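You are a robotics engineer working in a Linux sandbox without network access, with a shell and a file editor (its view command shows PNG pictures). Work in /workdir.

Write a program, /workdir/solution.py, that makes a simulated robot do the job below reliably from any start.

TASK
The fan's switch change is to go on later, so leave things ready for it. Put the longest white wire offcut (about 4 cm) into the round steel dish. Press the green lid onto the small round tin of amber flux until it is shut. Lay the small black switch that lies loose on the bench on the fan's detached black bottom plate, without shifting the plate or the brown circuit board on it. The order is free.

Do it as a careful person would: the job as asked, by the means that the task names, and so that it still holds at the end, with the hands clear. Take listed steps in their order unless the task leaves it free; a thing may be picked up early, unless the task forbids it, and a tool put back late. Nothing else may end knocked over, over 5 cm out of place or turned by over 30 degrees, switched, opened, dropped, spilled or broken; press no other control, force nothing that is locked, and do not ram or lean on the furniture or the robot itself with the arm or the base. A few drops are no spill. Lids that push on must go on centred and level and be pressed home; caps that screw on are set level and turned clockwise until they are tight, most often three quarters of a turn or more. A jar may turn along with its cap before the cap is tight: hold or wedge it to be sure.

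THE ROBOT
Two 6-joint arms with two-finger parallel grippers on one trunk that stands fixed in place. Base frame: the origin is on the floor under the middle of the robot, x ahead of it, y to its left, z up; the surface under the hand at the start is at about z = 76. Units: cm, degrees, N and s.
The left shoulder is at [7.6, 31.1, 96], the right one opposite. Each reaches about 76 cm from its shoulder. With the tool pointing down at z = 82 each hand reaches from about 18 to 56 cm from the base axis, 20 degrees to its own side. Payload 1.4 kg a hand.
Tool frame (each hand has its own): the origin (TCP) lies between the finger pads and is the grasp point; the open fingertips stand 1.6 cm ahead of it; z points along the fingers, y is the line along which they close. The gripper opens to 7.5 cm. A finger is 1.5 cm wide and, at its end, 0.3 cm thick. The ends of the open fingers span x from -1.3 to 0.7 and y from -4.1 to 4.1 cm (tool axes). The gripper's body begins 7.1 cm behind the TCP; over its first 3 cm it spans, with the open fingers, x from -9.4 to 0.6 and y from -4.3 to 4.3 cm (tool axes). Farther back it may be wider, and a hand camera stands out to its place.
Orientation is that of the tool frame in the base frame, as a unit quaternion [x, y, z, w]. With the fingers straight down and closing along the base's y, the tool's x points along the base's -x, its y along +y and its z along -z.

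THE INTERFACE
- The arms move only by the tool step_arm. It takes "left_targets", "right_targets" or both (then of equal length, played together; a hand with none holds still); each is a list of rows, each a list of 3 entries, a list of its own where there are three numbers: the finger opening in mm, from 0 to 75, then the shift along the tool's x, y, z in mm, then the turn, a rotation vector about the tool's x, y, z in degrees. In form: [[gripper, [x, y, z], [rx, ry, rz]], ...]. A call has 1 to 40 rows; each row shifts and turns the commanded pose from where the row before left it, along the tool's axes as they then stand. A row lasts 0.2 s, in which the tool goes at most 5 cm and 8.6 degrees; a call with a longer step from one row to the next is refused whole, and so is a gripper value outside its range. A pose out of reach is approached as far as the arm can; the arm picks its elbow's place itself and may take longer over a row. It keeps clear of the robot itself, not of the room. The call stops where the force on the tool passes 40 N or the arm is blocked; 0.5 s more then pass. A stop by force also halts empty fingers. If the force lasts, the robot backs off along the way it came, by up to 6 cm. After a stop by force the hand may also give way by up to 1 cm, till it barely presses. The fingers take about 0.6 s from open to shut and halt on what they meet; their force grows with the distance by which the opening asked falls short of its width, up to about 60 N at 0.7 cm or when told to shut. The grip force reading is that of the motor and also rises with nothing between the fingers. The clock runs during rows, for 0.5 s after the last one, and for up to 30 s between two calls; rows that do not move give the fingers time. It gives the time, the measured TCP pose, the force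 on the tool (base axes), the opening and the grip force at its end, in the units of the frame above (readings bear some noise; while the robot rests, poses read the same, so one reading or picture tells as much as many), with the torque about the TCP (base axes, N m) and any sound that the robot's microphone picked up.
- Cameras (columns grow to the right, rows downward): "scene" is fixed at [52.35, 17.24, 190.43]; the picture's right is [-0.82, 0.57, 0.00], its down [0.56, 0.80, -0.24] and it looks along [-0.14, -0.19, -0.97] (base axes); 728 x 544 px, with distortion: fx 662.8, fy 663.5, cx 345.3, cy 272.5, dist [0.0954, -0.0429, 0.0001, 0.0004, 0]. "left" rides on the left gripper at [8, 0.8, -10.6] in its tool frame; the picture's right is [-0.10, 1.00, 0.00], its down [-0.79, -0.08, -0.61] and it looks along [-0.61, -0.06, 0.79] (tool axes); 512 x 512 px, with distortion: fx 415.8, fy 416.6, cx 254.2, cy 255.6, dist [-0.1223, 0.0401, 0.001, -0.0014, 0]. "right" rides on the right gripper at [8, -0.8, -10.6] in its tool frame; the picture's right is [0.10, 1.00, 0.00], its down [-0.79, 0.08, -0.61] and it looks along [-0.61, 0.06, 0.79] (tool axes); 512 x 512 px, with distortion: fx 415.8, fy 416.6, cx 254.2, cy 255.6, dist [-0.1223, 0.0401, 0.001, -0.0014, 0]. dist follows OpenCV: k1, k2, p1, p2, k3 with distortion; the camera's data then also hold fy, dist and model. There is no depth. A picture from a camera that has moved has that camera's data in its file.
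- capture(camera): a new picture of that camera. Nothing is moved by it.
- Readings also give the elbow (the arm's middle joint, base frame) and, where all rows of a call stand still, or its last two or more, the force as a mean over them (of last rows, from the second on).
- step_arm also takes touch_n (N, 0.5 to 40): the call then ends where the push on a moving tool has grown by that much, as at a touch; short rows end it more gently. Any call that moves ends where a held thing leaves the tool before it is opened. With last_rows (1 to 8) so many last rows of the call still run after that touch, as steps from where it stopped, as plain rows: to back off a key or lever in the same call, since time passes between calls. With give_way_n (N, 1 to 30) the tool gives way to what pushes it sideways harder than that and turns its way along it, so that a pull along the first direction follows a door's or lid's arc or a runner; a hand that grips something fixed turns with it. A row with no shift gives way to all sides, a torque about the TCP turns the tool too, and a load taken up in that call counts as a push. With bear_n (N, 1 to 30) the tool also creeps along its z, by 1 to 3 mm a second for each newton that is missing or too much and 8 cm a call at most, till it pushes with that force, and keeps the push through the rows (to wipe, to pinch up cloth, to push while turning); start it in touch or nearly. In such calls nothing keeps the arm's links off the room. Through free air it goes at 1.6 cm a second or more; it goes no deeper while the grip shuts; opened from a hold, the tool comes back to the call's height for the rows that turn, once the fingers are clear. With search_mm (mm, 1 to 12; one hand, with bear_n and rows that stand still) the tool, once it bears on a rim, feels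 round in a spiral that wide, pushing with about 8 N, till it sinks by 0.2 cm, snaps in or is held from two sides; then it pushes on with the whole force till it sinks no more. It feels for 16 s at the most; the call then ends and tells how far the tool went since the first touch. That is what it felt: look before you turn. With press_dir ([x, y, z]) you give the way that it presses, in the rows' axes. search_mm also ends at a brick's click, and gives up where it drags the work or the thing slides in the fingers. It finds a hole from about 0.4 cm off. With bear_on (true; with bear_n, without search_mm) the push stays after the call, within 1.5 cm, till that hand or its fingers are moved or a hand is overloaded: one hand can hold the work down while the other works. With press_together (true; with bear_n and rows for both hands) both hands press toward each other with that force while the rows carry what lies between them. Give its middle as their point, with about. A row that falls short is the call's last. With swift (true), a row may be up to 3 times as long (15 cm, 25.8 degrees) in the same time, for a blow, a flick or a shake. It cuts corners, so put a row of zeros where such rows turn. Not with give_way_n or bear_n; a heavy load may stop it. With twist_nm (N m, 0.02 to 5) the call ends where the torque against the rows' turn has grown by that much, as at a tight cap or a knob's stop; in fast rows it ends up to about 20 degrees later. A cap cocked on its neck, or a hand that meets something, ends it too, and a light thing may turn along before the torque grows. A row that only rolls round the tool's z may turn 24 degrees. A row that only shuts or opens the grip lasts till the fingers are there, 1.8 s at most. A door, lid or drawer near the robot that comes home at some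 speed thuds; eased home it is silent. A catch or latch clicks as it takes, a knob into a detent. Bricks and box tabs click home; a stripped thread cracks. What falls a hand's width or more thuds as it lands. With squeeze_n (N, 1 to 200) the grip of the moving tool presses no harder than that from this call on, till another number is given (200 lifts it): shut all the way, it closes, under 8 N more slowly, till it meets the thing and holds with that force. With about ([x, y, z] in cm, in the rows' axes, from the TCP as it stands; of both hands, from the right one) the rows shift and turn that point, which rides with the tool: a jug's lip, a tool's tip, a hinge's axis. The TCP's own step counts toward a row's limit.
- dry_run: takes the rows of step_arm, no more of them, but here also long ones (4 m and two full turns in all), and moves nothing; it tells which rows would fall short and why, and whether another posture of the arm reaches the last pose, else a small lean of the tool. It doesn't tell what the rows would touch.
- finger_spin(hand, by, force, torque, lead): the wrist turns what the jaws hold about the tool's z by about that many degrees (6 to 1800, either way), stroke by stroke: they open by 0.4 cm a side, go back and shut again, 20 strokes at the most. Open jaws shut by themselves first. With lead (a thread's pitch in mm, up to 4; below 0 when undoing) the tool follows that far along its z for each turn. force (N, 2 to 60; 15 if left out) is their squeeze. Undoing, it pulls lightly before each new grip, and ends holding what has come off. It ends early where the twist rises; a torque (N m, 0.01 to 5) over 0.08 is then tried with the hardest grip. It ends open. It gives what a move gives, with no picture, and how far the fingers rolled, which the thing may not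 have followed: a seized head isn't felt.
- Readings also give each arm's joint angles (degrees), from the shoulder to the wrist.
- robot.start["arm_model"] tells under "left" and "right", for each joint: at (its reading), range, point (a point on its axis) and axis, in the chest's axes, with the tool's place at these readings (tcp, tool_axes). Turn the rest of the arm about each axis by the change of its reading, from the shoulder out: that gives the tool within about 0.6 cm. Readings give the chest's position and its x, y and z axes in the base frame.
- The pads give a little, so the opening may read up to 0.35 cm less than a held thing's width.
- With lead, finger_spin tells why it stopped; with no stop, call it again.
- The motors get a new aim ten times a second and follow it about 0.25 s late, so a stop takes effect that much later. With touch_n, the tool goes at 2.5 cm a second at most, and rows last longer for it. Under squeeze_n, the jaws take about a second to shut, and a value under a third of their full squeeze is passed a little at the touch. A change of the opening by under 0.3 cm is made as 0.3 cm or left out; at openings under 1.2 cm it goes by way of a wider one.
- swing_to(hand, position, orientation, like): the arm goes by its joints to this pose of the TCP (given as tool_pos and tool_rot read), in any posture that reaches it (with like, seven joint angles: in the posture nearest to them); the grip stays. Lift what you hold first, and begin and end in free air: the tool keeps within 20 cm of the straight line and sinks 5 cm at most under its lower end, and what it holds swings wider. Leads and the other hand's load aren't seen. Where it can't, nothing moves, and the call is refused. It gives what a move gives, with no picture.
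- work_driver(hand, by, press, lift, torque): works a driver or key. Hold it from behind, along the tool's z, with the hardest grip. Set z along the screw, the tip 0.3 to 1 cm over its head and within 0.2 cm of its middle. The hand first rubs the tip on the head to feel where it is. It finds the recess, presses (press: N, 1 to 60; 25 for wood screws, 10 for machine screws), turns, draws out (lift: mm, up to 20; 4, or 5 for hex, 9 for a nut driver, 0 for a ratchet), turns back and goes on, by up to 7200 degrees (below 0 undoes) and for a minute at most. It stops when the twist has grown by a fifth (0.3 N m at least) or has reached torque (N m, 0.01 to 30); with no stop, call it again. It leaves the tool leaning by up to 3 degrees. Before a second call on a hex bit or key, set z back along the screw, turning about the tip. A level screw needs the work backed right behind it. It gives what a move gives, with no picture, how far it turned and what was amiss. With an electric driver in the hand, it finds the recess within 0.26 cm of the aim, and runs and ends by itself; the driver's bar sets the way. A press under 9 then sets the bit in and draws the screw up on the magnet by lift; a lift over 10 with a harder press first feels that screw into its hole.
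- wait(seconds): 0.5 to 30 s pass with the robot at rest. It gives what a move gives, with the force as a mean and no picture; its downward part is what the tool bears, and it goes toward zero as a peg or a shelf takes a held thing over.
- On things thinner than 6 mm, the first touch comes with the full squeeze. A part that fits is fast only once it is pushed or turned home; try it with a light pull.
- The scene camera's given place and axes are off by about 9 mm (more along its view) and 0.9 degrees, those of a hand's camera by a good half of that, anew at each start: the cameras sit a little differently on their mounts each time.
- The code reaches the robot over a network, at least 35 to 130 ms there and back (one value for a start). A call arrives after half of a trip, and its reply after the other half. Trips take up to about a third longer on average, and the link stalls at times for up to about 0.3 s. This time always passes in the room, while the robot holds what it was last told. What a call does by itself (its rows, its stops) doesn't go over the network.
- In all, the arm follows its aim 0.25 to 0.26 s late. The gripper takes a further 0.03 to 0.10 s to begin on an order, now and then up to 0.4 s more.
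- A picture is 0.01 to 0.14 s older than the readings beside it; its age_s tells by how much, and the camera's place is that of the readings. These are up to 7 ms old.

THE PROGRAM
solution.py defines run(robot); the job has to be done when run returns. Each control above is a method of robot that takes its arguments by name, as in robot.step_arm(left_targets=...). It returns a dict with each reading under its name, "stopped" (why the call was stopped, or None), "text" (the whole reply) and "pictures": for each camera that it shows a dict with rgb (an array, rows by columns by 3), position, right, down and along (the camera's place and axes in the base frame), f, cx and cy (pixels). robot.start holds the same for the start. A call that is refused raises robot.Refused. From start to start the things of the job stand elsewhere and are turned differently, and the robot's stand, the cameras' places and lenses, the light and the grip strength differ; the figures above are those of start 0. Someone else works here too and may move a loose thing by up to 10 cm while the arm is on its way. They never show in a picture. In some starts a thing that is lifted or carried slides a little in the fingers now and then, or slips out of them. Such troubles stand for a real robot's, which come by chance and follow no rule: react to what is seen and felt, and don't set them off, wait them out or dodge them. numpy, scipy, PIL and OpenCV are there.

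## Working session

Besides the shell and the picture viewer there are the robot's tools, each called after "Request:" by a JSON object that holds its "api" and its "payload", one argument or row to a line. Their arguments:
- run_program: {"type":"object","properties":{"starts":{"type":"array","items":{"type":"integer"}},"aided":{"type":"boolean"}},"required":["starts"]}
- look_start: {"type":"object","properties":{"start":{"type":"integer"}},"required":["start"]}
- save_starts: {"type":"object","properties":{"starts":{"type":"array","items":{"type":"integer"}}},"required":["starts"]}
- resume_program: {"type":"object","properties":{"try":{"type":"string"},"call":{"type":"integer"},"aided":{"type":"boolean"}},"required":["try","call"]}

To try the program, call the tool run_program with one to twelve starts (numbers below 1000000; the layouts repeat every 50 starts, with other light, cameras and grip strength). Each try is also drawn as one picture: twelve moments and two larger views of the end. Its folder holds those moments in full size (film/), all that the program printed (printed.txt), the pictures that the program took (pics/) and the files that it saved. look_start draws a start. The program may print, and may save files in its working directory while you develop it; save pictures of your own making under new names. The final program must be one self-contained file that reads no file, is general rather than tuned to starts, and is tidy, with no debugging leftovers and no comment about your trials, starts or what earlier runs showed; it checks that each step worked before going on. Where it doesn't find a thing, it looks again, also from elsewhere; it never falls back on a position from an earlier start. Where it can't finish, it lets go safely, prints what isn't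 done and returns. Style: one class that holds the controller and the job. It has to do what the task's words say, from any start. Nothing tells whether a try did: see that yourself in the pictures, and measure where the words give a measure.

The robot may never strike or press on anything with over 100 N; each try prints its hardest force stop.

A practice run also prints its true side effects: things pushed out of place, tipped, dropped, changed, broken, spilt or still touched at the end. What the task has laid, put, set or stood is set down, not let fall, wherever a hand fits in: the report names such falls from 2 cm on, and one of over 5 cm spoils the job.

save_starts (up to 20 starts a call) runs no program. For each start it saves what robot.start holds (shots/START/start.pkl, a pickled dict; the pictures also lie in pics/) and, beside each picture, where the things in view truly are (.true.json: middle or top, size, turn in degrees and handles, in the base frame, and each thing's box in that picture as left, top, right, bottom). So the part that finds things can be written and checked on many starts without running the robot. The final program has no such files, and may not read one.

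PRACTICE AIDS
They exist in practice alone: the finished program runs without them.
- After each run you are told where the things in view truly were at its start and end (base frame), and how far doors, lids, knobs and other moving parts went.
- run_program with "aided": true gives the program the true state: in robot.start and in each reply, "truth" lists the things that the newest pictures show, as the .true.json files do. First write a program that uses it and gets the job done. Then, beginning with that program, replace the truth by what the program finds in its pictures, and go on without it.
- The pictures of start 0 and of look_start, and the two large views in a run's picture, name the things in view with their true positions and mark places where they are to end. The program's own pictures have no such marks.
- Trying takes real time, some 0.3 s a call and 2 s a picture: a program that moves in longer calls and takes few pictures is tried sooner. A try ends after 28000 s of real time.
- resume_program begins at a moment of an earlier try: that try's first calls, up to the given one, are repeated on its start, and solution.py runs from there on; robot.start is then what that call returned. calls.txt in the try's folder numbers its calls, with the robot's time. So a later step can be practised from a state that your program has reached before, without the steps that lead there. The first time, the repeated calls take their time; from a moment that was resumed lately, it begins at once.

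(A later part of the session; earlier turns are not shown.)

```bash
cd /workdir && cat src/job.py
```

```text
def grips(yaws, pitches, leans=(0.0,)):
    """Every combination of these angles, as three arrays."""
    return [angles.ravel() for angles in np.meshgrid(yaws, pitches, leans)]


def yaw_of(axes):
    return heading(axes[:, 1]) - 90.0


def pitch_of(axes):
    return float(np.degrees(np.arcsin(-axes[2, 0])))


def gap(a, b):
    return float(np.linalg.norm((a - b)[:2]))


class Setback(Exception):
    """A step didn't go as it should; the job looks again and has another try."""


class OutOfReach(Setback):
    """This hand has no safe way to the place."""


class Job:
    """Drives the two arms, and does the job with them. Poses are those of the fingertips."""

    def __init__(self, robot):
        self.robot = robot
        self.reading = dict(robot.start)
        self.chest = np.array(robot.start["chest position"])
        self.models = robot.start["arm_model"]
        self.aim = {hand: self.pose(hand) for hand in SIDES}
        self.opening = {hand: self.width(hand) for hand in SIDES}
        self.mounts = {hand: self.calibrate(hand, robot.start["pictures"][hand]) for hand in SIDES}
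        self.parked = set()
        self.things = {}
        self.misses = []
        self.load = None
        self.carried = set()
        self.snapped = False

    # The job

    def run(self):
        steps = {"the white wire offcut is not in the dish": self.stow_wire,
                 "the switch is not on the bottom plate": self.lay_switch,
                 "the flux tin is not shut": self.shut_tin}
        undone = [f"{fault} ({why})" for fault, step in steps.items() if (why := self.persist(step))]
        self.tidy_up()
        print("Not done: " + "; ".join(undone) if undone else "Done.")

    def persist(self, step):
        """Try a step till it works; gives the last setback if it never does."""
        why = None
        for _ in range(TRIES):
            try:
                self.tidy_up()
                self.survey()
                step()
                return None
            except (Setback, self.robot.Refused) as setback:
                why = str(setback)
        return why

    def stow_wire(self):
        if "wire" in self.carried and self.lies_at_goal("wire"):
            return
        hand = self.fetch("wire", self.carrier("dish"), self.wire_grips)
        axes = self.drop_axes(hand, "dish")
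        dish = self.bring(hand, "dish", axes, -3.0, 6.5)
        place = dish.position - along(yaw_of(axes))
        self.go(hand, place + 5.5 * UP, axes)
        self.set_down(hand, place + 0.2 * UP, axes)
        self.confirm(hand, "wire")

    def lay_switch(self):
        if "switch" in self.carried and self.lies_at_goal("switch"):
            return
        hand = self.fetch("switch", self.carrier("plate"), self.switch_grips)
        axes = self.drop_axes(hand, "plate")
        self.bring(hand, "plate", axes, -3.0, 7.3)
        self.set_down(hand, self.goal("plate"), axes)
        self.confirm(hand, "switch")

    def shut_tin(self):
        if "tin" not in self.things:
            self.search("tin")
        self.need("lid")
        lid, tin = self.things["lid"].position, self.things["tin"].position
        hand = min(SIDES, key=lambda side: (self.lid_grips(side, self.things["lid"])[1].min(), gap(self.shoulder(side), tin)))
        hand = self.fetch("lid", hand, self.lid_grips)
        home = self.load.home
        for _ in range(4):
            self.seat_lid(hand)
            if self.press_lid(hand):
                return
            self.grasp(hand, "lid", self.aim[hand][1])
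            self.load.home = home
        raise Setback("the lid didn't snap home")

    def tidy_up(self):
        """Put back whatever is held, and take both hands clear of the bench."""
        for _ in range(3):
            try:
                if self.load and self.holding(self.load.hand):
                    hand, (place, axes) = self.load.hand, self.load.home
                    self.carry(hand, place + 3.0 * UP, axes)
                    self.set_down(hand, place, axes)
                self.load = None
                for hand in SIDES:
                    self.park(hand)
                return
            except (Setback, self.robot.Refused):
                continue

    # Finding things

    def survey(self, names=tuple(KINDS)):
        """Find things in the scene camera, the large ones first, so that their parts aren't taken for small ones."""
        view = make_view(self.robot.capture(camera="scene")["pictures"]["scene"])
        for name in names:
            self.things.pop(name, None)
        for name in names:
            found = [seen for seen in KINDS[name].find(view, *(FAR_AREA if KINDS[name].radius > 5 else WORK_AREA))
                     if all(gap(seen.position, other.position) > KINDS[key].radius for key, other in self.things.items())]
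            if found:
                self.things[name] = max(found, key=lambda seen: self.promise(name, seen))

    def promise(self, name, seen):
        """A find counts for less where a hand has looked in vain, and toward the ends of the arms' reach."""
        in_vain = sum(key == name and gap(place, seen.position) < 5.0 for key, place in self.misses)
        outlying = np.linalg.norm(np.maximum(np.abs(seen.position[:2] - WORK_AREA[0]) - 0.75 * WORK_AREA[1], 0))
        return seen.score * 0.4 ** in_vain * np.exp(-outlying / 6 if KINDS[name].radius < 5 else 0)

    def need(self, name):
        if name not in self.things or sum(key == name for key, _ in self.misses) >= 3:
            self.search(name)

    def search(self, name):
        """Look for a thing with the hand cameras, all over the bench."""
        self.misses = [miss for miss in self.misses if miss[0] != name]
        for hand, side in SIDES.items():
            for x, y in ((32, 24), (32, 8), (46, 8), (46, 24)):
                near = sighting((x, side * y))
                self.travel(hand, near.position + 13.0 * UP + [4, 0, 0], tool_axes(self.bearing(hand, near.position), 10))
                seen = KINDS[name].spot(self.look(hand), near, 12.0)
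                if seen:
                    self.things[name] = seen
                    self.park(hand)
                    return
            self.park(hand)
        raise Setback(f"the {name} wasn't found")

    def sight(self, hand, name, half, sink=0.0):
        """Spot a thing near its last place; `sink` is how much lower the hand is than it reads."""
        near = self.things[name]
        seen = KINDS[name].spot(moved_view(self.look(hand), -sink * UP), near, half)
        if seen is None or gap(seen.position, near.position) > half:
            self.misses.append((name, near.position))
            raise Setback(f"the {name} isn't where it was")
        self.things[name] = seen
        return seen

    def visit(self, hand, name):
        """Look at a thing from above, and shift all that the scene camera found into line with this hand."""
        place = self.things[name].position
        yaw, pitch, _ = grips(self.bearing(hand, place) + np.array([0, -30, 30]), (0, 10, 20, 30))
        axes = self.choose(hand, name, place + 9.0 * UP, tool_axes(yaw, pitch), pitch / 20 + np.abs(yaw - yaw[0]) / 30)
        self.travel(hand, place + 9.0 * UP, axes)
        shift = (self.sight(hand, name, 6.0).position - place) * [1, 1, 0]
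        for key, other in self.things.items():
            if key != name:
                other.position = other.position + shift

    def goal(self, name):
        thing = self.things[name]
        return placed(CLEAR_PATCH, np.r_[thing.position, thing.yaw]) if name == "plate" else thing.position

    def confirm(self, hand, name):
        if not self.seen_at_goal(hand, name):
            raise Setback(f"the {name} wasn't seen where it was laid")

    def seen_at_goal(self, hand, name):
        place, axes = self.goal(GOALS[name]), self.aim[hand][1]
        for back, height in ((-1.0, 4.5), (-2.0, 7.5)):
            self.go(hand, place + height * UP - back * along(yaw_of(axes)), axes)
            view, level = self.look(hand), place[2] - BENCH_Z
            if name == "wire":
                if match_shape(view, WIRE_PARTS, place, level + 0.4).score > 0.4:
                    return True
            elif match_switch(view, place, level).score > 0.3:
                return True
        return False

    def lies_at_goal(self, name):
        """Whether a thing that has left the hand is where it belongs."""
        hand = self.carrier(GOALS[name])
        self.travel(hand, self.goal(GOALS[name]) + [-2.0, 0.0, 7.0], self.drop_axes(hand, GOALS[name]))
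        self.sight(hand, GOALS[name], 6.0)
        if self.seen_at_goal(hand, name):
            return True
        self.carried.discard(name)
        raise Setback(f"the {name} was lost on the way")

    # Choosing hands and grips

    def shoulder(self, hand):
        return self.chest + self.models[hand]["point"][0]

    def bearing(self, hand, place):
        return heading(place - self.shoulder(hand))

    def carrier(self, name):
        if name not in self.things:
            self.search(name)
        return min(SIDES, key=lambda hand: gap(self.shoulder(hand), self.goal(name)))

    def overlap(self, points, ignore):
        """How far any of these points (rows of them) come into the room that other things take, or the robot."""
        depth = np.minimum(ROBOT_FRONT - points[..., 0], BENCH_Z + 15.0 - points[..., 2])
        for name, thing in self.things.items():
            if name not in ignore:
                body, distance = KINDS[name], np.linalg.norm((points - thing.position)[..., :2], axis=-1)
                inside = np.minimum(body.radius - distance, distance - body.hollow if body.hollow else np.inf)
                depth = np.maximum(depth, np.minimum(inside + 1.2, BENCH_Z + body.height + 0.8 - points[..., 2]))
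        return np.maximum(depth, 0.0).max(axis=-1)

    def effort(self, hand, name, tip, axes):
        """For rows of tool axes: how hard it is to come down to a thing with the fingertips at `tip`."""
        strain = np.maximum(*(arm_strain(self.models[hand], tip + rise * UP - self.chest, axes) for rise in (0.0, 5.0)))
        ignore = () if KINDS[name].hollow else (name, "tin") if name == "lid" and tip[2] > BENCH_Z + 0.7 else (name,)
        return strain + 6.0 * self.overlap(hand_points(tip, axes, KINDS[name].opening or 3.0), ignore)

    def choose(self, hand, name, tip, axes, cost):
        cost = cost + self.effort(hand, name, tip, axes)
        if cost.min() > 12.0:
            raise OutOfReach(f"the {hand} hand has no safe way to the {name}")
        return axes[cost.argmin()]

    def wire_grips(self, hand, wire):
        """Fingers across the wire; it turns into line as they shut."""
        yaw, pitch, lean = grips(np.add.outer([0, 180], [0, -12, 12, -25, 25]), (-15, -8, 0, 8, 15, 22, 30), (0, -8, 8))
        return tool_axes(wire.yaw + yaw, pitch, lean), (wrap(2 * yaw) / 30) ** 2 + ((pitch - 5) / 20) ** 2 + (lean / 6) ** 2

    def switch_grips(self, hand, switch):
        """Fingers on the switch's sides, clear of its button, and pitched much as they will be over the plate."""
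        yaw, pitch, lean = grips(np.add.outer([0, 180], [0, -10, 10]), (-15, -8, 0, 8, 15, 22, 30), (0, -8, 8))
        return tool_axes(switch.yaw + yaw, pitch, lean), (wrap(2 * yaw) / 16) ** 2 + ((pitch - 12) / 20) ** 2 + (lean / 6) ** 2

    def lid_grips(self, hand, lid):
        """Grips that the arm can repeat over the tin, so that the lid arrives there level."""
        roll, pitch, _ = grips(np.arange(-105, 106, 15), (0, 5, 10, 15, 20, 25, 30))
        tin = self.things["tin"].position
        axes = tool_axes(self.bearing(hand, lid.position) + roll, pitch)
        at_tin = self.effort(hand, "tin", tin + 1.5 * UP, tool_axes(self.bearing(hand, tin) + roll, pitch))
        return axes, at_tin + self.effort(hand, "lid", lid.position, axes) + (roll / 70) ** 2 + (pitch / 12) ** 2 / 2

    def drop_axes(self, hand, name):
        place = self.goal(name)
        roll, pitch, _ = grips((0, -20, 20), np.arange(0, 41, 4))
        cost = (roll / 20) ** 2 + ((pitch - pitch_of(self.aim[hand][1])) / 25) ** 2
        axes = tool_axes(self.bearing(hand, place) + roll, pitch)
        return self.choose(hand, name, place + 1.5 * along(self.bearing(hand, place)), axes, cost)

    def relay_spot(self, name):
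        """A clear place on the bench between the two arms."""
        places = [np.array([x, y, BENCH_Z]) for x in np.arange(29, 42, 2.0) for y in np.arange(-12, 13, 2.0)]
        return min(places, key=lambda place: gap(place, np.array([34, 0, 0])) + 5 * sum(
            max(0.0, KINDS[key].radius + 7.0 - gap(place, other.position))
            for key, other in self.things.items() if key != name))

    # Picking and placing

    def fetch(self, name, hand, offers):
        """Take a thing in this hand. If it can't get at it, the other hand first lays it between the two."""
        self.need(name)
        try:
            self.visit(hand, name)
            axes = self.choose(hand, name, self.things[name].position, *offers(hand, self.things[name]))
        except OutOfReach:
            self.park(hand)
            self.relay(name, next(side for side in SIDES if side != hand), offers)
            self.visit(hand, name)
            axes = self.choose(hand, name, self.things[name].position, *offers(hand, self.things[name]))
        self.grasp(hand, name, axes)
        self.carried.add(name)
        return hand

    def relay(self, name, hand, offers):
        self.visit(hand, name)
        thing = self.things[name]
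        if name == "lid":
            roll, pitch, _ = grips(np.arange(-105, 106, 15), (0, 10, 20, 30))
            options = tool_axes(self.bearing(hand, thing.position) + roll, pitch), (roll / 70) ** 2 + (pitch / 15) ** 2
        else:
            options = offers(hand, thing)
        axes = self.choose(hand, name, thing.position, *options)
        self.grasp(hand, name, axes)
        place = self.relay_spot(name)
        axes = turn(np.radians(self.bearing(hand, place) - yaw_of(axes)) * UP) @ axes
        self.carry(hand, place + 3.0 * UP, axes)
        self.set_down(hand, place, axes)
        self.things[name] = sighting(place)
        self.park(hand)

    def grasp(self, hand, name, axes):
        """Come down on a thing, looking again on the way and at the touch, and shut the fingers on it."""
        body, thing = KINDS[name], self.things[name]
        self.opening[hand] = body.opening
        tilts = []
        for height in (8.0, body.height + 3.0, body.height + 0.9):
            level = turn(np.mean(tilts, axis=0)) if tilts else np.eye(3)
            self.go(hand, thing.position + height * UP, level @ axes)
            thing = self.sight(hand, name, 2.5)
            tilts.append(thing.tilt)
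        for _ in range(3):
            raised = thing.position[2] > BENCH_Z + 0.8
            touched = self.lower(hand, thing.position, 0.0 if raised else 1.5)
            tip, now = self.pose(hand)
            lowest = hand_points(tip, now, body.opening)[:, 2].min()
            sink = lowest - BENCH_Z if touched and abs(lowest - BENCH_Z) < 0.9 else 0.0
            thing = self.sight(hand, name, 2.5, sink)
            error = (thing.position - tip) @ turn(np.radians(yaw_of(now)) * UP)
            if abs(error[0]) < (0.7 if name == "wire" else 0.35) and abs(error[1]) < 0.5:
                break
            self.nudge(hand, 2.5 * UP)
            self.go(hand, thing.position + (body.height + 0.9) * UP, self.aim[hand][1])
        else:
            raise Setback(f"the fingers didn't come down round the {name}")
        if touched:
            self.nudge(hand, 0.6 * UP)
        tip, now = self.pose(hand)
        self.grip(hand, body.width + 1.0)
        self.grip(hand, 0.0, body.squeeze)
        self.load = SimpleNamespace(hand=hand, name=name, home=(tip, self.aim[hand][1]), level=np.mean(tilts, axis=0),
                                    foot=(thing.position + sink * UP - tip) @ now)
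        self.nudge(hand, 3.0 * UP)
        if not self.holding(hand):
            raise Setback(f"the {name} didn't stay in the fingers")
        del self.things[name]

    def holding(self, hand):
        width = KINDS[self.load.name].width
        return max(0.06, width - 0.6) < self.width(hand) < width + 0.7

    def bring(self, hand, name, axes, ahead, height):
        """Carry the load to where the hand can see its goal; if that has been moved, find it anew."""
        for _ in range(3):
            place = self.goal(name) * [1, 1, 0] + (BENCH_Z + height) * UP
            self.carry(hand, place + ahead * along(yaw_of(axes)), axes)
            try:
                return self.sight(hand, name, 5.0)
            except Setback:
                self.carry(hand, self.load.home[0] + 4.0 * UP, self.load.home[1])
                self.survey([name])
                if name not in self.things:
                    raise
        raise Setback(f"the {name} wasn't found")

    def set_down(self, hand, place, axes):
        """Lower the load till it or the fingertips rest on what is there, and let go."""
        name = self.load.name
        self.go(hand, place + 2.8 * UP, axes)
        self.go(hand, place + 1.4 * UP, axes, pace=1.0)
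        if not self.lower(hand, place, 1.5):
            raise Setback(f"nothing was felt under the {name}")
        self.nudge(hand, 0.5 * UP)
        self.release(hand)

    def release(self, hand):
        self.grip(hand, min(7.5, self.width(hand) + 1.4), 200.0)
        self.load = None
        self.nudge(hand, 3.5 * UP)

    # The lid

    def lid_in_hand(self, hand, view):
        """The held lid's pose, and the view with the lid masked out."""
        tip, axes = self.pose(hand)
        x, found = fit_lid(view, np.r_[tip + axes @ self.load.foot, 0, 0], (0.5, 0.5, 0.3, 0.06, 0.06))
        if found < 0.5:
            raise Setback("the lid has slipped in the fingers")
        self.load.foot = (x[:3] - tip) @ axes
        outline = lid_outline(view, x)[0].round().astype(np.int32)
        cv2.fillPoly(view.hidden, [outline], 1.0)
        cv2.polylines(view.hidden, [outline], True, 1.0, 7)
        return x

    def seat_lid(self, hand):
        """Set the lid on the tin, centred by seeing both in one picture, and let go."""
        start, axes = self.load.home
        swing = turn(np.radians(self.bearing(hand, self.goal("tin")) - self.bearing(hand, start)) * UP)
        axes, upright = swing @ axes, swing @ turn(self.load.level) @ UP
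        tin = self.bring(hand, "tin", axes, 1.5, RIM_HEIGHT + 4.5)
        rim = tin.position + RIM_HEIGHT * UP
        for height in (3.6, 2.4, 1.5):
            tip, now = self.pose(hand)
            self.settle(hand, rim + height * UP - now @ self.load.foot)
            view = self.look(hand)
            lid = self.lid_in_hand(hand, view)
            x, found = fit_rim(view, np.r_[rim, tin.tilt[:2]], (0.4, 0.4, 0.3, 0.01, 0.01), (8, 4, 2))
            if found < 0.15:
                raise Setback("the tin isn't under the lid")
            rim = x[:3]
            drop = (lid[:3] - rim) @ upright
            target = self.pose(hand)[0] + rim - lid[:3] + drop * (upright - UP)
        self.lower(hand, target - 0.5 * UP, 1.0)
        self.nudge(hand, 0.5 * UP)
        self.things["lid"] = sighting(rim, foot=rim[2] - 0.5)
        self.release(hand)

    def press_lid(self, hand):
        """Press on the lid's middle with shut fingertips till it snaps home."""
        lid = self.sight(hand, "lid", 2.5)
        axes = self.aim[hand][1]
        self.grip(hand, 0.0, 30.0)
        top = lid.position + 0.8 * UP - axes @ [0.3, 0.0, 0.0]
        self.go(hand, top + 1.2 * UP, axes)
        self.lower(hand, top, 1.5)
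        (touch, _), rest, unloaded = self.pose(hand), self.aim[hand], self.force(hand)
        try:
            for _ in range(24):
                if self.snapped or self.force(hand) - unloaded > PRESS_FORCE:
                    break
                self.nudge(hand, 0.7 * (touch - self.pose(hand)[0]) * [1, 1, 0] - 0.5 * UP)
        finally:
            self.go(hand, *rest, pace=1.0)
            self.nudge(hand, 3.5 * UP)
        return self.snapped

    # The arms

    def pose(self, hand):
        axes = Rotation.from_quat(self.reading[hand + "_tool_rot"]).as_matrix()
        return self.reading[hand + "_tool_pos"] + axes @ TIP, axes

    def width(self, hand):
        return self.reading[hand + "_gripper_width"]

    def force(self, hand):
        return self.reading[hand + "_wrist_force"][2]

    def command(self, hand, poses, **options):
        """Move the commanded pose through these poses, one a row."""
        rows, (tip, axes) = [], self.aim[hand]
        for next_tip, next_axes in poses:
            shift = (next_tip - next_axes @ TIP - tip + axes @ TIP) @ axes
            rows.append([10.0 * self.opening[hand], (10 * shift).tolist(),
                         np.degrees(turn_between(axes, next_axes) @ axes).tolist()])
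            tip, axes = next_tip, next_axes
        reply = self.robot.step_arm(**{hand + "_targets": rows}, **options)
        self.reading.update(reply)
        self.parked.discard(hand)
        self.snapped |= "snap" in str(reply.get("heard"))
        self.aim[hand] = self.pose(hand) if reply["stopped"] else (tip, axes)
        if reply["stopped"]:
            raise Setback(reply["stopped"])

    def go(self, hand, tip, axes, pace=2.0):
        """A straight, eased move; the wrist rolls the way that keeps it off its limit."""
        start, start_axes = self.aim[hand]
        ends = [self.bearing(hand, p) + wrap(yaw_of(a) - self.bearing(hand, p)) for p, a in (self.aim[hand], (tip, axes))]
        roll = np.radians(ends[1] - ends[0]) * UP
        bend = turn_between(start_axes, turn(-roll) @ axes)
        angle = np.degrees(np.linalg.norm(roll) + np.linalg.norm(bend))
        count = int(np.ceil(max(np.linalg.norm(tip - start) / pace, angle / 5.5, 1)))
        shares = np.arange(1, count + 1) / count
        shares -= 0.4 * np.sin(2 * np.pi * shares) / (2 * np.pi)
        poses = [(start + share * (tip - start), turn(share * roll) @ turn(share * bend) @ start_axes) for share in shares]
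        for first in range(0, count, 40):
            self.command(hand, poses[first:first + 40])

    def nudge(self, hand, shift):
        self.go(hand, self.aim[hand][0] + shift, self.aim[hand][1], pace=1.0)

    def settle(self, hand, tip):
        """Come down to a point by the readings, making up for the arm's sag and friction."""
        for _ in range(5):
            error = tip - self.pose(hand)[0]
            if np.linalg.norm(error[:2]) < 0.12 and error[2] > -0.25:
                break
            self.nudge(hand, np.r_[0.9 * error[:2], min(0.0, 0.7 * error[2])])

    def lower(self, hand, tip, beyond):
        """Creep down over a point, at most `beyond` past it; tells whether something stopped the hand."""
        heights = [self.pose(hand)[0][2]]
        while heights[-1] > tip[2] - beyond + 0.1 and len(heights) < 30:
            drift = np.clip(0.7 * (tip - self.pose(hand)[0])[:2], -0.3, 0.3) * (heights[-1] > tip[2] + 0.5)
            self.nudge(hand, np.r_[drift, -0.25])
            heights.append(self.pose(hand)[0][2])
            stalled = 3 if heights[-1] < tip[2] + 1.0 else 5
            if len(heights) > stalled and heights[-1 - stalled] - heights[-1] < 0.07 * stalled:
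                if stalled > 3:
                    raise Setback("the hand met something on its way down")
                return True
        return False

    def grip(self, hand, opening, squeeze=None):
        self.opening[hand] = opening
        self.command(hand, [self.aim[hand]] * (2 if opening else 4), **({"squeeze_n": squeeze} if squeeze else {}))

    def travel(self, hand, tip, axes):
        """Take an empty hand somewhere, well over all that stands on the bench."""
        start, start_axes = self.aim[hand]
        if start[2] < BENCH_Z + TRAVEL_HEIGHT:
            self.go(hand, np.r_[start[:2], BENCH_Z + TRAVEL_HEIGHT], start_axes, pace=3.0)
        self.opening[hand] = 7.5
        self.go(hand, np.r_[tip[:2], max(tip[2], BENCH_Z + TRAVEL_HEIGHT)], axes, pace=3.0)
        if tip[2] < BENCH_Z + TRAVEL_HEIGHT:
            self.go(hand, tip, axes)

    def carry(self, hand, tip, axes):
        """Take the load somewhere, no higher than what stands in the way asks for."""
        start, start_axes = self.aim[hand]
        girth = KINDS[self.load.name].radius * np.array([along(angle) for angle in range(0, 360, 45)])
        for height in np.arange(3.0, 8.0):
            raised = [np.r_[end[:2], max(end[2], BENCH_Z + height)] for end in (start, tip)]
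            if not self.overlap(np.linspace(*raised, 30)[:, None] + girth - 0.5 * UP, ()).any():
                break
        for point, orientation in ((raised[0], start_axes), (raised[1], axes), (tip, axes)):
            if np.abs(point - self.aim[hand][0]).max() > 0.01 or orientation is not self.aim[hand][1]:
                self.go(hand, point, orientation)
        if not self.holding(hand):
            raise Setback(f"the {self.load.name} slipped out of the fingers")

    def park(self, hand):
        """Up and out to the side, clear of the scene camera's view and of the other arm."""
        if hand not in self.parked:
            self.travel(hand, PARK * [1, SIDES[hand], 1], tool_axes(20.0 * SIDES[hand]))
            self.parked.add(hand)

    # The hand cameras

    def calibrate(self, hand, picture):
        """A hand camera's true place and axes in the tool frame."""
        view, (tip, axes) = make_view(picture), self.pose(hand)
        view.place, view.axes = (view.place - tip) @ axes + TIP, axes.T @ view.axes
        return fit_camera_mount(view, self.width(hand))[0]

    def look(self, hand):
        view, (tip, axes) = make_view(self.robot.capture(camera=hand)["pictures"][hand]), self.pose(hand)
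        view.place, view.axes = tip + axes @ (self.mounts[hand].place - TIP), axes @ self.mounts[hand].axes
        hide_gripper(view, tip - axes @ TIP, axes, self.width(hand))
        return view


def run(robot):
    Job(robot).run()
```

```bash
cd /workdir && cat src/geo.py src/vis1.py src/vis3.py src/arm.py
```

```text
def unit(v):
    v = np.asarray(v, float)
    return v / np.linalg.norm(v, axis=-1, keepdims=True)


def turn(rotvec):
    return Rotation.from_rotvec(rotvec).as_matrix()


def turn_between(start, end):
    """Rotation vector (base axes) that takes one orientation to another."""
    return Rotation.from_matrix(end @ np.swapaxes(start, -1, -2)).as_rotvec()


def tool_axes(yaw, pitch=0.0, lean=0.0):
    """Fingers down with the camera behind them, pitched toward the heading `yaw` and leaning to its left."""
    angles = np.stack(np.broadcast_arrays(yaw, np.negative(pitch), lean), axis=-1)
    return Rotation.from_euler("ZYX", angles, degrees=True).as_matrix() * [-1.0, 1.0, -1.0]


def wrap(degrees):
    return (degrees + 180.0) % 360.0 - 180.0


def heading(v):
    return float(np.degrees(np.arctan2(v[1], v[0])))


def along(degrees):
    return np.array([np.cos(np.radians(degrees)), np.sin(np.radians(degrees)), 0.0])


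def polyline(corners, spacing):
    """Points spread over a polyline, and the line's direction at each."""
    points, tangents = [], []
    corners = np.asarray(corners, float)
    for a, b in zip(corners[:-1], corners[1:]):
        n = max(1, int(round(np.linalg.norm(b - a) / spacing)))
        points.append(a + np.outer((np.arange(n) + 0.5) / n, b - a))
        tangents.append(np.tile(unit(b - a), (n, 1)))
    return np.vstack(points), np.vstack(tangents)


def make_view(picture):
    """A picture with its lens and pose. `hidden` marks pixels that show the robot."""
    axes = np.column_stack([picture["right"], picture["down"], picture["along"]])
    rgb = np.asarray(picture["rgb"], np.float32)
    lens = np.array([[picture["f"], 0, picture["cx"]], [0, picture.get("fy", picture["f"]), picture["cy"]], [0, 0, 1]])
    return SimpleNamespace(rgb=rgb, grey=rgb.mean(axis=2), lens=lens,
                           dist=np.array(picture.get("dist", [0] * 5), float),
                           place=np.array(picture["position"], float),
                           axes=Rotation.from_matrix(axes).as_matrix(),
                           hidden=np.zeros(rgb.shape[:2], np.float32))


def project(view, points):
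    q = (np.asarray(points, float) - view.place) @ view.axes
    depth = np.maximum(q[..., 2], 1e-3)
    x, y = np.clip(q[..., 0] / depth, -2, 2), np.clip(q[..., 1] / depth, -2, 2)
    k1, k2, p1, p2, k3 = view.dist
    r2 = np.minimum(x * x + y * y, 1.2)
    gain = 1 + r2 * (k1 + r2 * (k2 + r2 * k3))
    u = x * gain + 2 * p1 * x * y + p2 * (r2 + 2 * x * x)
    v = y * gain + 2 * p2 * x * y + p1 * (r2 + 2 * y * y)
    return np.stack([u, v], axis=-1) * np.diag(view.lens)[:2] + view.lens[:2, 2]


def back_project(view, pixels, z):
    """Where the rays through these pixels meet the level plane at height z."""
    xy = cv2.undistortPoints(np.asarray(pixels, float).reshape(-1, 1, 2), view.lens, view.dist).reshape(-1, 2)
    rays = np.column_stack([xy, np.ones(len(xy))]) @ view.axes.T
    return view.place + rays * ((z - view.place[2]) / np.minimum(rays[:, 2], -1e-3))[:, None]


def sample(image, pixels, outside=None):
    pixels = np.asarray(pixels, np.float32)
    grid = pixels if pixels.ndim == 3 else pixels.reshape(1, -1, 2)
    border = cv2.BORDER_REPLICATE if outside is None else cv2.BORDER_CONSTANT
    values = cv2.remap(image, grid, None, cv2.INTER_LINEAR, borderMode=border, borderValue=outside or 0)
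    return values.reshape(pixels.shape[:-1] + image.shape[2:])


def in_sight(view, pixels):
    return sample(view.hidden, pixels, outside=1.0) < 0.01


def edge_pixels(view, points, tangents):
    """Pixels of an outline, and its normals in the picture (to the right of its course)."""
    pixels = project(view, points)
    course = unit(project(view, points + 0.01 * tangents) - pixels + 1e-12)
    return pixels, np.stack([-course[..., 1], course[..., 0]], axis=-1)


def edge_strength(image, pixels, normals, gap=1.5):
    return sample(image, pixels + gap * normals) - sample(image, pixels - gap * normals)


def fit_outline(view, image, outline, guess, leeway, reaches, least, ridge=False):
    """Fit a model's outline to the steps (or bright lines) of an image.

    `outline(x)` gives pixels and normals that point to the brighter side; `leeway` is how far
    each parameter may stray from `guess`. Gives the parameters, and for each outline point
    whether it is in sight and whether an edge of at least `least` was found on it.
    """
    guess = np.asarray(guess, float)
    x = guess.copy()
    for reach in reaches:
        pixels, normals = outline(x)
        steps = np.arange(-reach, reach + 0.01, 0.5)
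        probes = pixels[:, None] + steps[None, :, None] * normals[:, None]
        side = normals[:, None]
        if ridge:
            response = sample(image, probes) - 0.5 * (sample(image, probes + 2.5 * side)
                                                      + sample(image, probes - 2.5 * side))
        else:
            response = edge_strength(image, probes, side, 1.0)
        best = np.argmax(response * (1 - 0.4 * (steps / reach) ** 2), axis=1).clip(1, len(steps) - 2)
        before, peak, after = (response[np.arange(len(best)), best + k] for k in (-1, 0, 1))
        shift = steps[best] + np.clip(0.25 * (after - before) / np.maximum(2 * peak - before - after, 1e-6), -0.5, 0.5)
        found = pixels + shift[:, None] * normals
        seen = in_sight(view, found)
        used = seen & (peak > least)
        if used.sum() < 8:
            return x, seen, np.zeros_like(seen)
        scale = max(0.6, reach / 5)
        for _ in range(4):
            def misfit(p):
                return ((outline(p)[0] - found) * normals).sum(axis=1)
            error = misfit(x)
            slopes = np.column_stack([(misfit(x + 1e-3 * d) - error) * 1e3 for d in np.diag(leeway)])
            weighted = slopes.T * (used / (scale ** 2 + error ** 2))
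            x = x - leeway * np.linalg.solve(weighted @ slopes + np.eye(len(x)), weighted @ error + (x - guess) / leeway)
    return x, seen, used & (np.abs(misfit(x)) < 1.2)


def moved_view(view, shift, rotvec=(0.0, 0.0, 0.0)):
    return SimpleNamespace(**{**vars(view), "place": view.place + shift, "axes": turn(rotvec) @ view.axes})


def log_grey(view, blur=0.8):
    return cv2.GaussianBlur(np.log(view.grey + 10), (0, 0), blur)


def fit_camera_mount(view, opening):
    """Correct a hand camera's pose (given in tool axes) by the fingers that it sees."""
    points, tangents = polyline(FINGER + [0, opening / 2, 0], 0.2)
    points, tangents = np.vstack([points, points * MIRROR]), np.vstack([-tangents, tangents * MIRROR])
    image = log_grey(view)
    span = np.arange(-1.8, 1.81, 0.2)
    shifts = np.stack(np.meshgrid(span, span, span), axis=-1).reshape(-1, 3)
    pixels, normals = edge_pixels(view, points[None, ::2] - shifts[:, None], tangents[None, ::2])
    shift = shifts[np.clip(edge_strength(image, pixels, normals, 4), -0.3, 0.3).mean(axis=1).argmax()]
    x, _, on_edge = fit_outline(view, image, lambda p: edge_pixels(moved_view(view, p[:3], p[3:]), points, tangents),
                                np.r_[shift, 0, 0, 0], np.repeat([0.5, 0.006], 3), (8, 4, 2), 0.04)
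    return moved_view(view, x[:3], x[3:]), on_edge.mean()


def hide_gripper(view, position, axes, opening):
    outline = np.vstack([FINGER[0] + [-2.5, 0, -3], FINGER, FINGER[-1] + [0.1, 1.1, -1.5]]) + [0, opening / 2, 0]
    body = np.array([[0.7, -9, -5.5], [0.7, 0, -5.5], [0.7, 9, -5.5], [0.7, 9, -7.5], [0.7, -9, -7.5], [0.7, -9, -5.5]])
    for shape in (outline, outline * MIRROR, body):
        pixels = project(view, position + polyline(shape, 0.1)[0] @ axes.T).round().astype(np.int32)
        cv2.fillPoly(view.hidden, [pixels], 1.0)
        cv2.polylines(view.hidden, [pixels], True, 1.0, 5)
    view.hidden[int(0.85 * len(view.hidden)):] = 1.0


def circle(x, radius, height=0.0, count=96):
    """A circle round x[:3], tilted by x[3:5], and its direction (clockwise from above)."""
    angles = np.linspace(0, 2 * np.pi, count, endpoint=False)
    radial = np.column_stack([np.cos(angles), np.sin(angles), np.zeros(count)])
    axes = turn([x[3], x[4], 0.0])
    return x[:3] + (radius * radial + height * UP) @ axes.T, np.cross(radial, UP) @ axes.T


def normal_of(x):
    return turn([x[3], x[4], 0.0]) @ UP


def greenness(rgb):
    return (rgb[..., 1] - 0.5 * (rgb[..., 0] + rgb[..., 2])) / (rgb.sum(axis=-1) + 40)


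def lid_outline(view, x):
    """The lid's silhouette: at each bearing, the outermost of its profile's circles."""
    rings = [edge_pixels(view, *circle(x, radius, height)) for radius, height in LID_PROFILE]
    pixels, inward = np.array([ring[0] for ring in rings]), rings[1][1]
    outermost = (pixels * inward).sum(axis=2).argmin(axis=0)
    return pixels[outermost, np.arange(len(inward))], inward


def fit_lid(view, guess, leeway=(1.0, 1.0, 1.0, 0.08, 0.08)):
    """The lid's pose (middle of its lower edge, two tilts), and the share of its outline found."""
    image = greenness(cv2.GaussianBlur(view.rgb, (0, 0), 0.8))
    x, _, on_edge = fit_outline(view, image, lambda p: lid_outline(view, p), guess, np.array(leeway),
                                (16, 10, 5, 3, 2), 0.012)
    return x, on_edge.mean()


def fit_rim(view, guess, leeway=(1.0, 1.0, 1.0, 0.08, 0.08), reaches=(12, 8, 4, 2)):
    """The pose of the tin's bright rim, and the share of it found."""
    image = np.log(cv2.GaussianBlur(view.rgb[..., 1] + 2 * view.rgb[..., 2], (0, 0), 0.8) + 60)
    x, _, on_edge = fit_outline(view, image, lambda p: edge_pixels(view, *circle(p, RIM_RADIUS)), guess,
                                np.array(leeway), reaches, 0.06, ridge=True)
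    return x, on_edge.mean()


def spot_wire(view, near, half):
    return next((seen for seen in find_wire(view, near.position, half + WIRE_LENGTH / 2) if seen.score > 0.35), None)


def spot_switch(view, near, half):
    places = [seen.position for seen in find_switch(view, near.position, half)[:3]] + [near.position]
    best = max((match_switch(view, place) for place in places), key=lambda seen: seen.score)
    return best if best.score > 0.42 else None


def spot_lid(view, near, half):
    for seen in find_lid(view, near.position, half + 3.0)[:2]:
        x, found = fit_lid(view, np.r_[seen.position, 0, 0])
        if found > 0.5:
            return sighting(x, 0.0, found, x[2], x[3:])
    return None


def spot_tin(view, near, half):
    places = [seen.position for seen in find_tin(view, near.position, half)[:2]] + [near.position]
    x, found = max((fit_rim(view, np.r_[place + RIM_HEIGHT * UP, 0, 0]) for place in places), key=lambda fit: fit[1])
    return sighting(x, 0.0, found, x[2] - RIM_HEIGHT, x[3:]) if found > 0.3 else None


def spot_dish(view, near, half):
    return next((seen for seen in find_dish(view, near.position, half) if seen.score > 0.36), None)


def spot_plate(view, near, half):
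    seen = match_housing(view, near)
    return seen if seen.score > 0.38 else None


def kind(find, spot, radius, height, hollow=0.0, opening=0.0, width=0.0, squeeze=0.0):
    """How a thing is found from afar and spotted from close by, the room that it takes, and how it is held."""
    return SimpleNamespace(**locals())


KINDS = {"plate": kind(find_plate, spot_plate, 10.5, 4.0),
         "dish": kind(find_dish, spot_dish, 7.5, DISH_HEIGHT, hollow=5.5),
         "tin": kind(find_tin, spot_tin, 2.7, RIM_HEIGHT),
         "lid": kind(find_lid, spot_lid, 2.9, 0.8, opening=7.5, width=5.8, squeeze=15.0),
         "wire": kind(find_wire, spot_wire, 2.0, 0.4, opening=2.0, width=0.4, squeeze=15.0),
         "switch": kind(find_switch, spot_switch, 1.8, 1.5, opening=3.2, width=1.2, squeeze=15.0)}


def arm_pose(model, joints):
    """Fingertip positions, tool axes and Jacobians (chest's axes) for rows of joint angles in degrees."""
    rotation, shift = np.tile(np.eye(3), (len(joints), 1, 1)), np.zeros((len(joints), 3))
    hinges = []
    for axis, point, angle in zip(model["axis"], model["point"], np.radians(joints - model["at"]).T):
        axis, point = rotation @ axis, rotation @ point + shift
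        hinge = turn(axis * angle[:, None])
        rotation, shift = hinge @ rotation, point + np.einsum("nij,nj->ni", hinge, shift - point)
        hinges.append((axis, point))
    axes = rotation @ np.transpose(model["tool_axes"])
    tips = rotation @ model["tcp"] + shift + axes @ TIP
    return tips, axes, np.stack([np.hstack([np.cross(axis, tips - point), 20 * axis]) for axis, point in hinges], axis=-1)


def arm_strain(model, tip, axes):
    """How near its limits the arm is with the fingertips at `tip` (chest's axes), for rows of tool axes.

    0 is at ease; out of reach is infinite.
    """
    joints = np.tile(np.array(model["at"], float), (len(axes), 1))
    joints[:, 0] += model["axis"][0][2] * wrap(heading(tip - model["point"][0]) - heading(np.subtract(model["point"][4], model["point"][0])))
    joints[:, -1] = 0.0
    low, high = np.transpose(model["range"])
    for _ in range(25):
        tips, now, jacobian = arm_pose(model, joints)
        error = np.hstack([tip - tips, 20 * turn_between(now, axes)])[..., None]
        across = np.swapaxes(jacobian, 1, 2)
        step = np.degrees(np.linalg.solve(across @ jacobian + np.eye(7), across @ error)[..., 0])
        joints = np.clip(joints + step / np.maximum(np.abs(step).max(axis=1, keepdims=True) / 25, 1), low, high)
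    room = np.minimum(joints - low, high - joints)
    room[:, 3] = (room[:, 3] - 12) / 2
    room = room[:, high > low].min(axis=1)
    return np.where((np.abs(error).max(axis=(1, 2)) < 0.1) & (room > 2), (np.maximum(20 - room, 0) / 10) ** 2, np.inf)


def hand_points(tip, axes, opening):
    """Points that span the hand's bulk, for rows of tool axes."""
    finger = FINGER_BULK + [0, opening / 2, 0]
    return tip + (np.vstack([finger, finger * MIRROR, CAMERA_BULK]) - TIP) @ np.swapaxes(axes, -1, -2)
```

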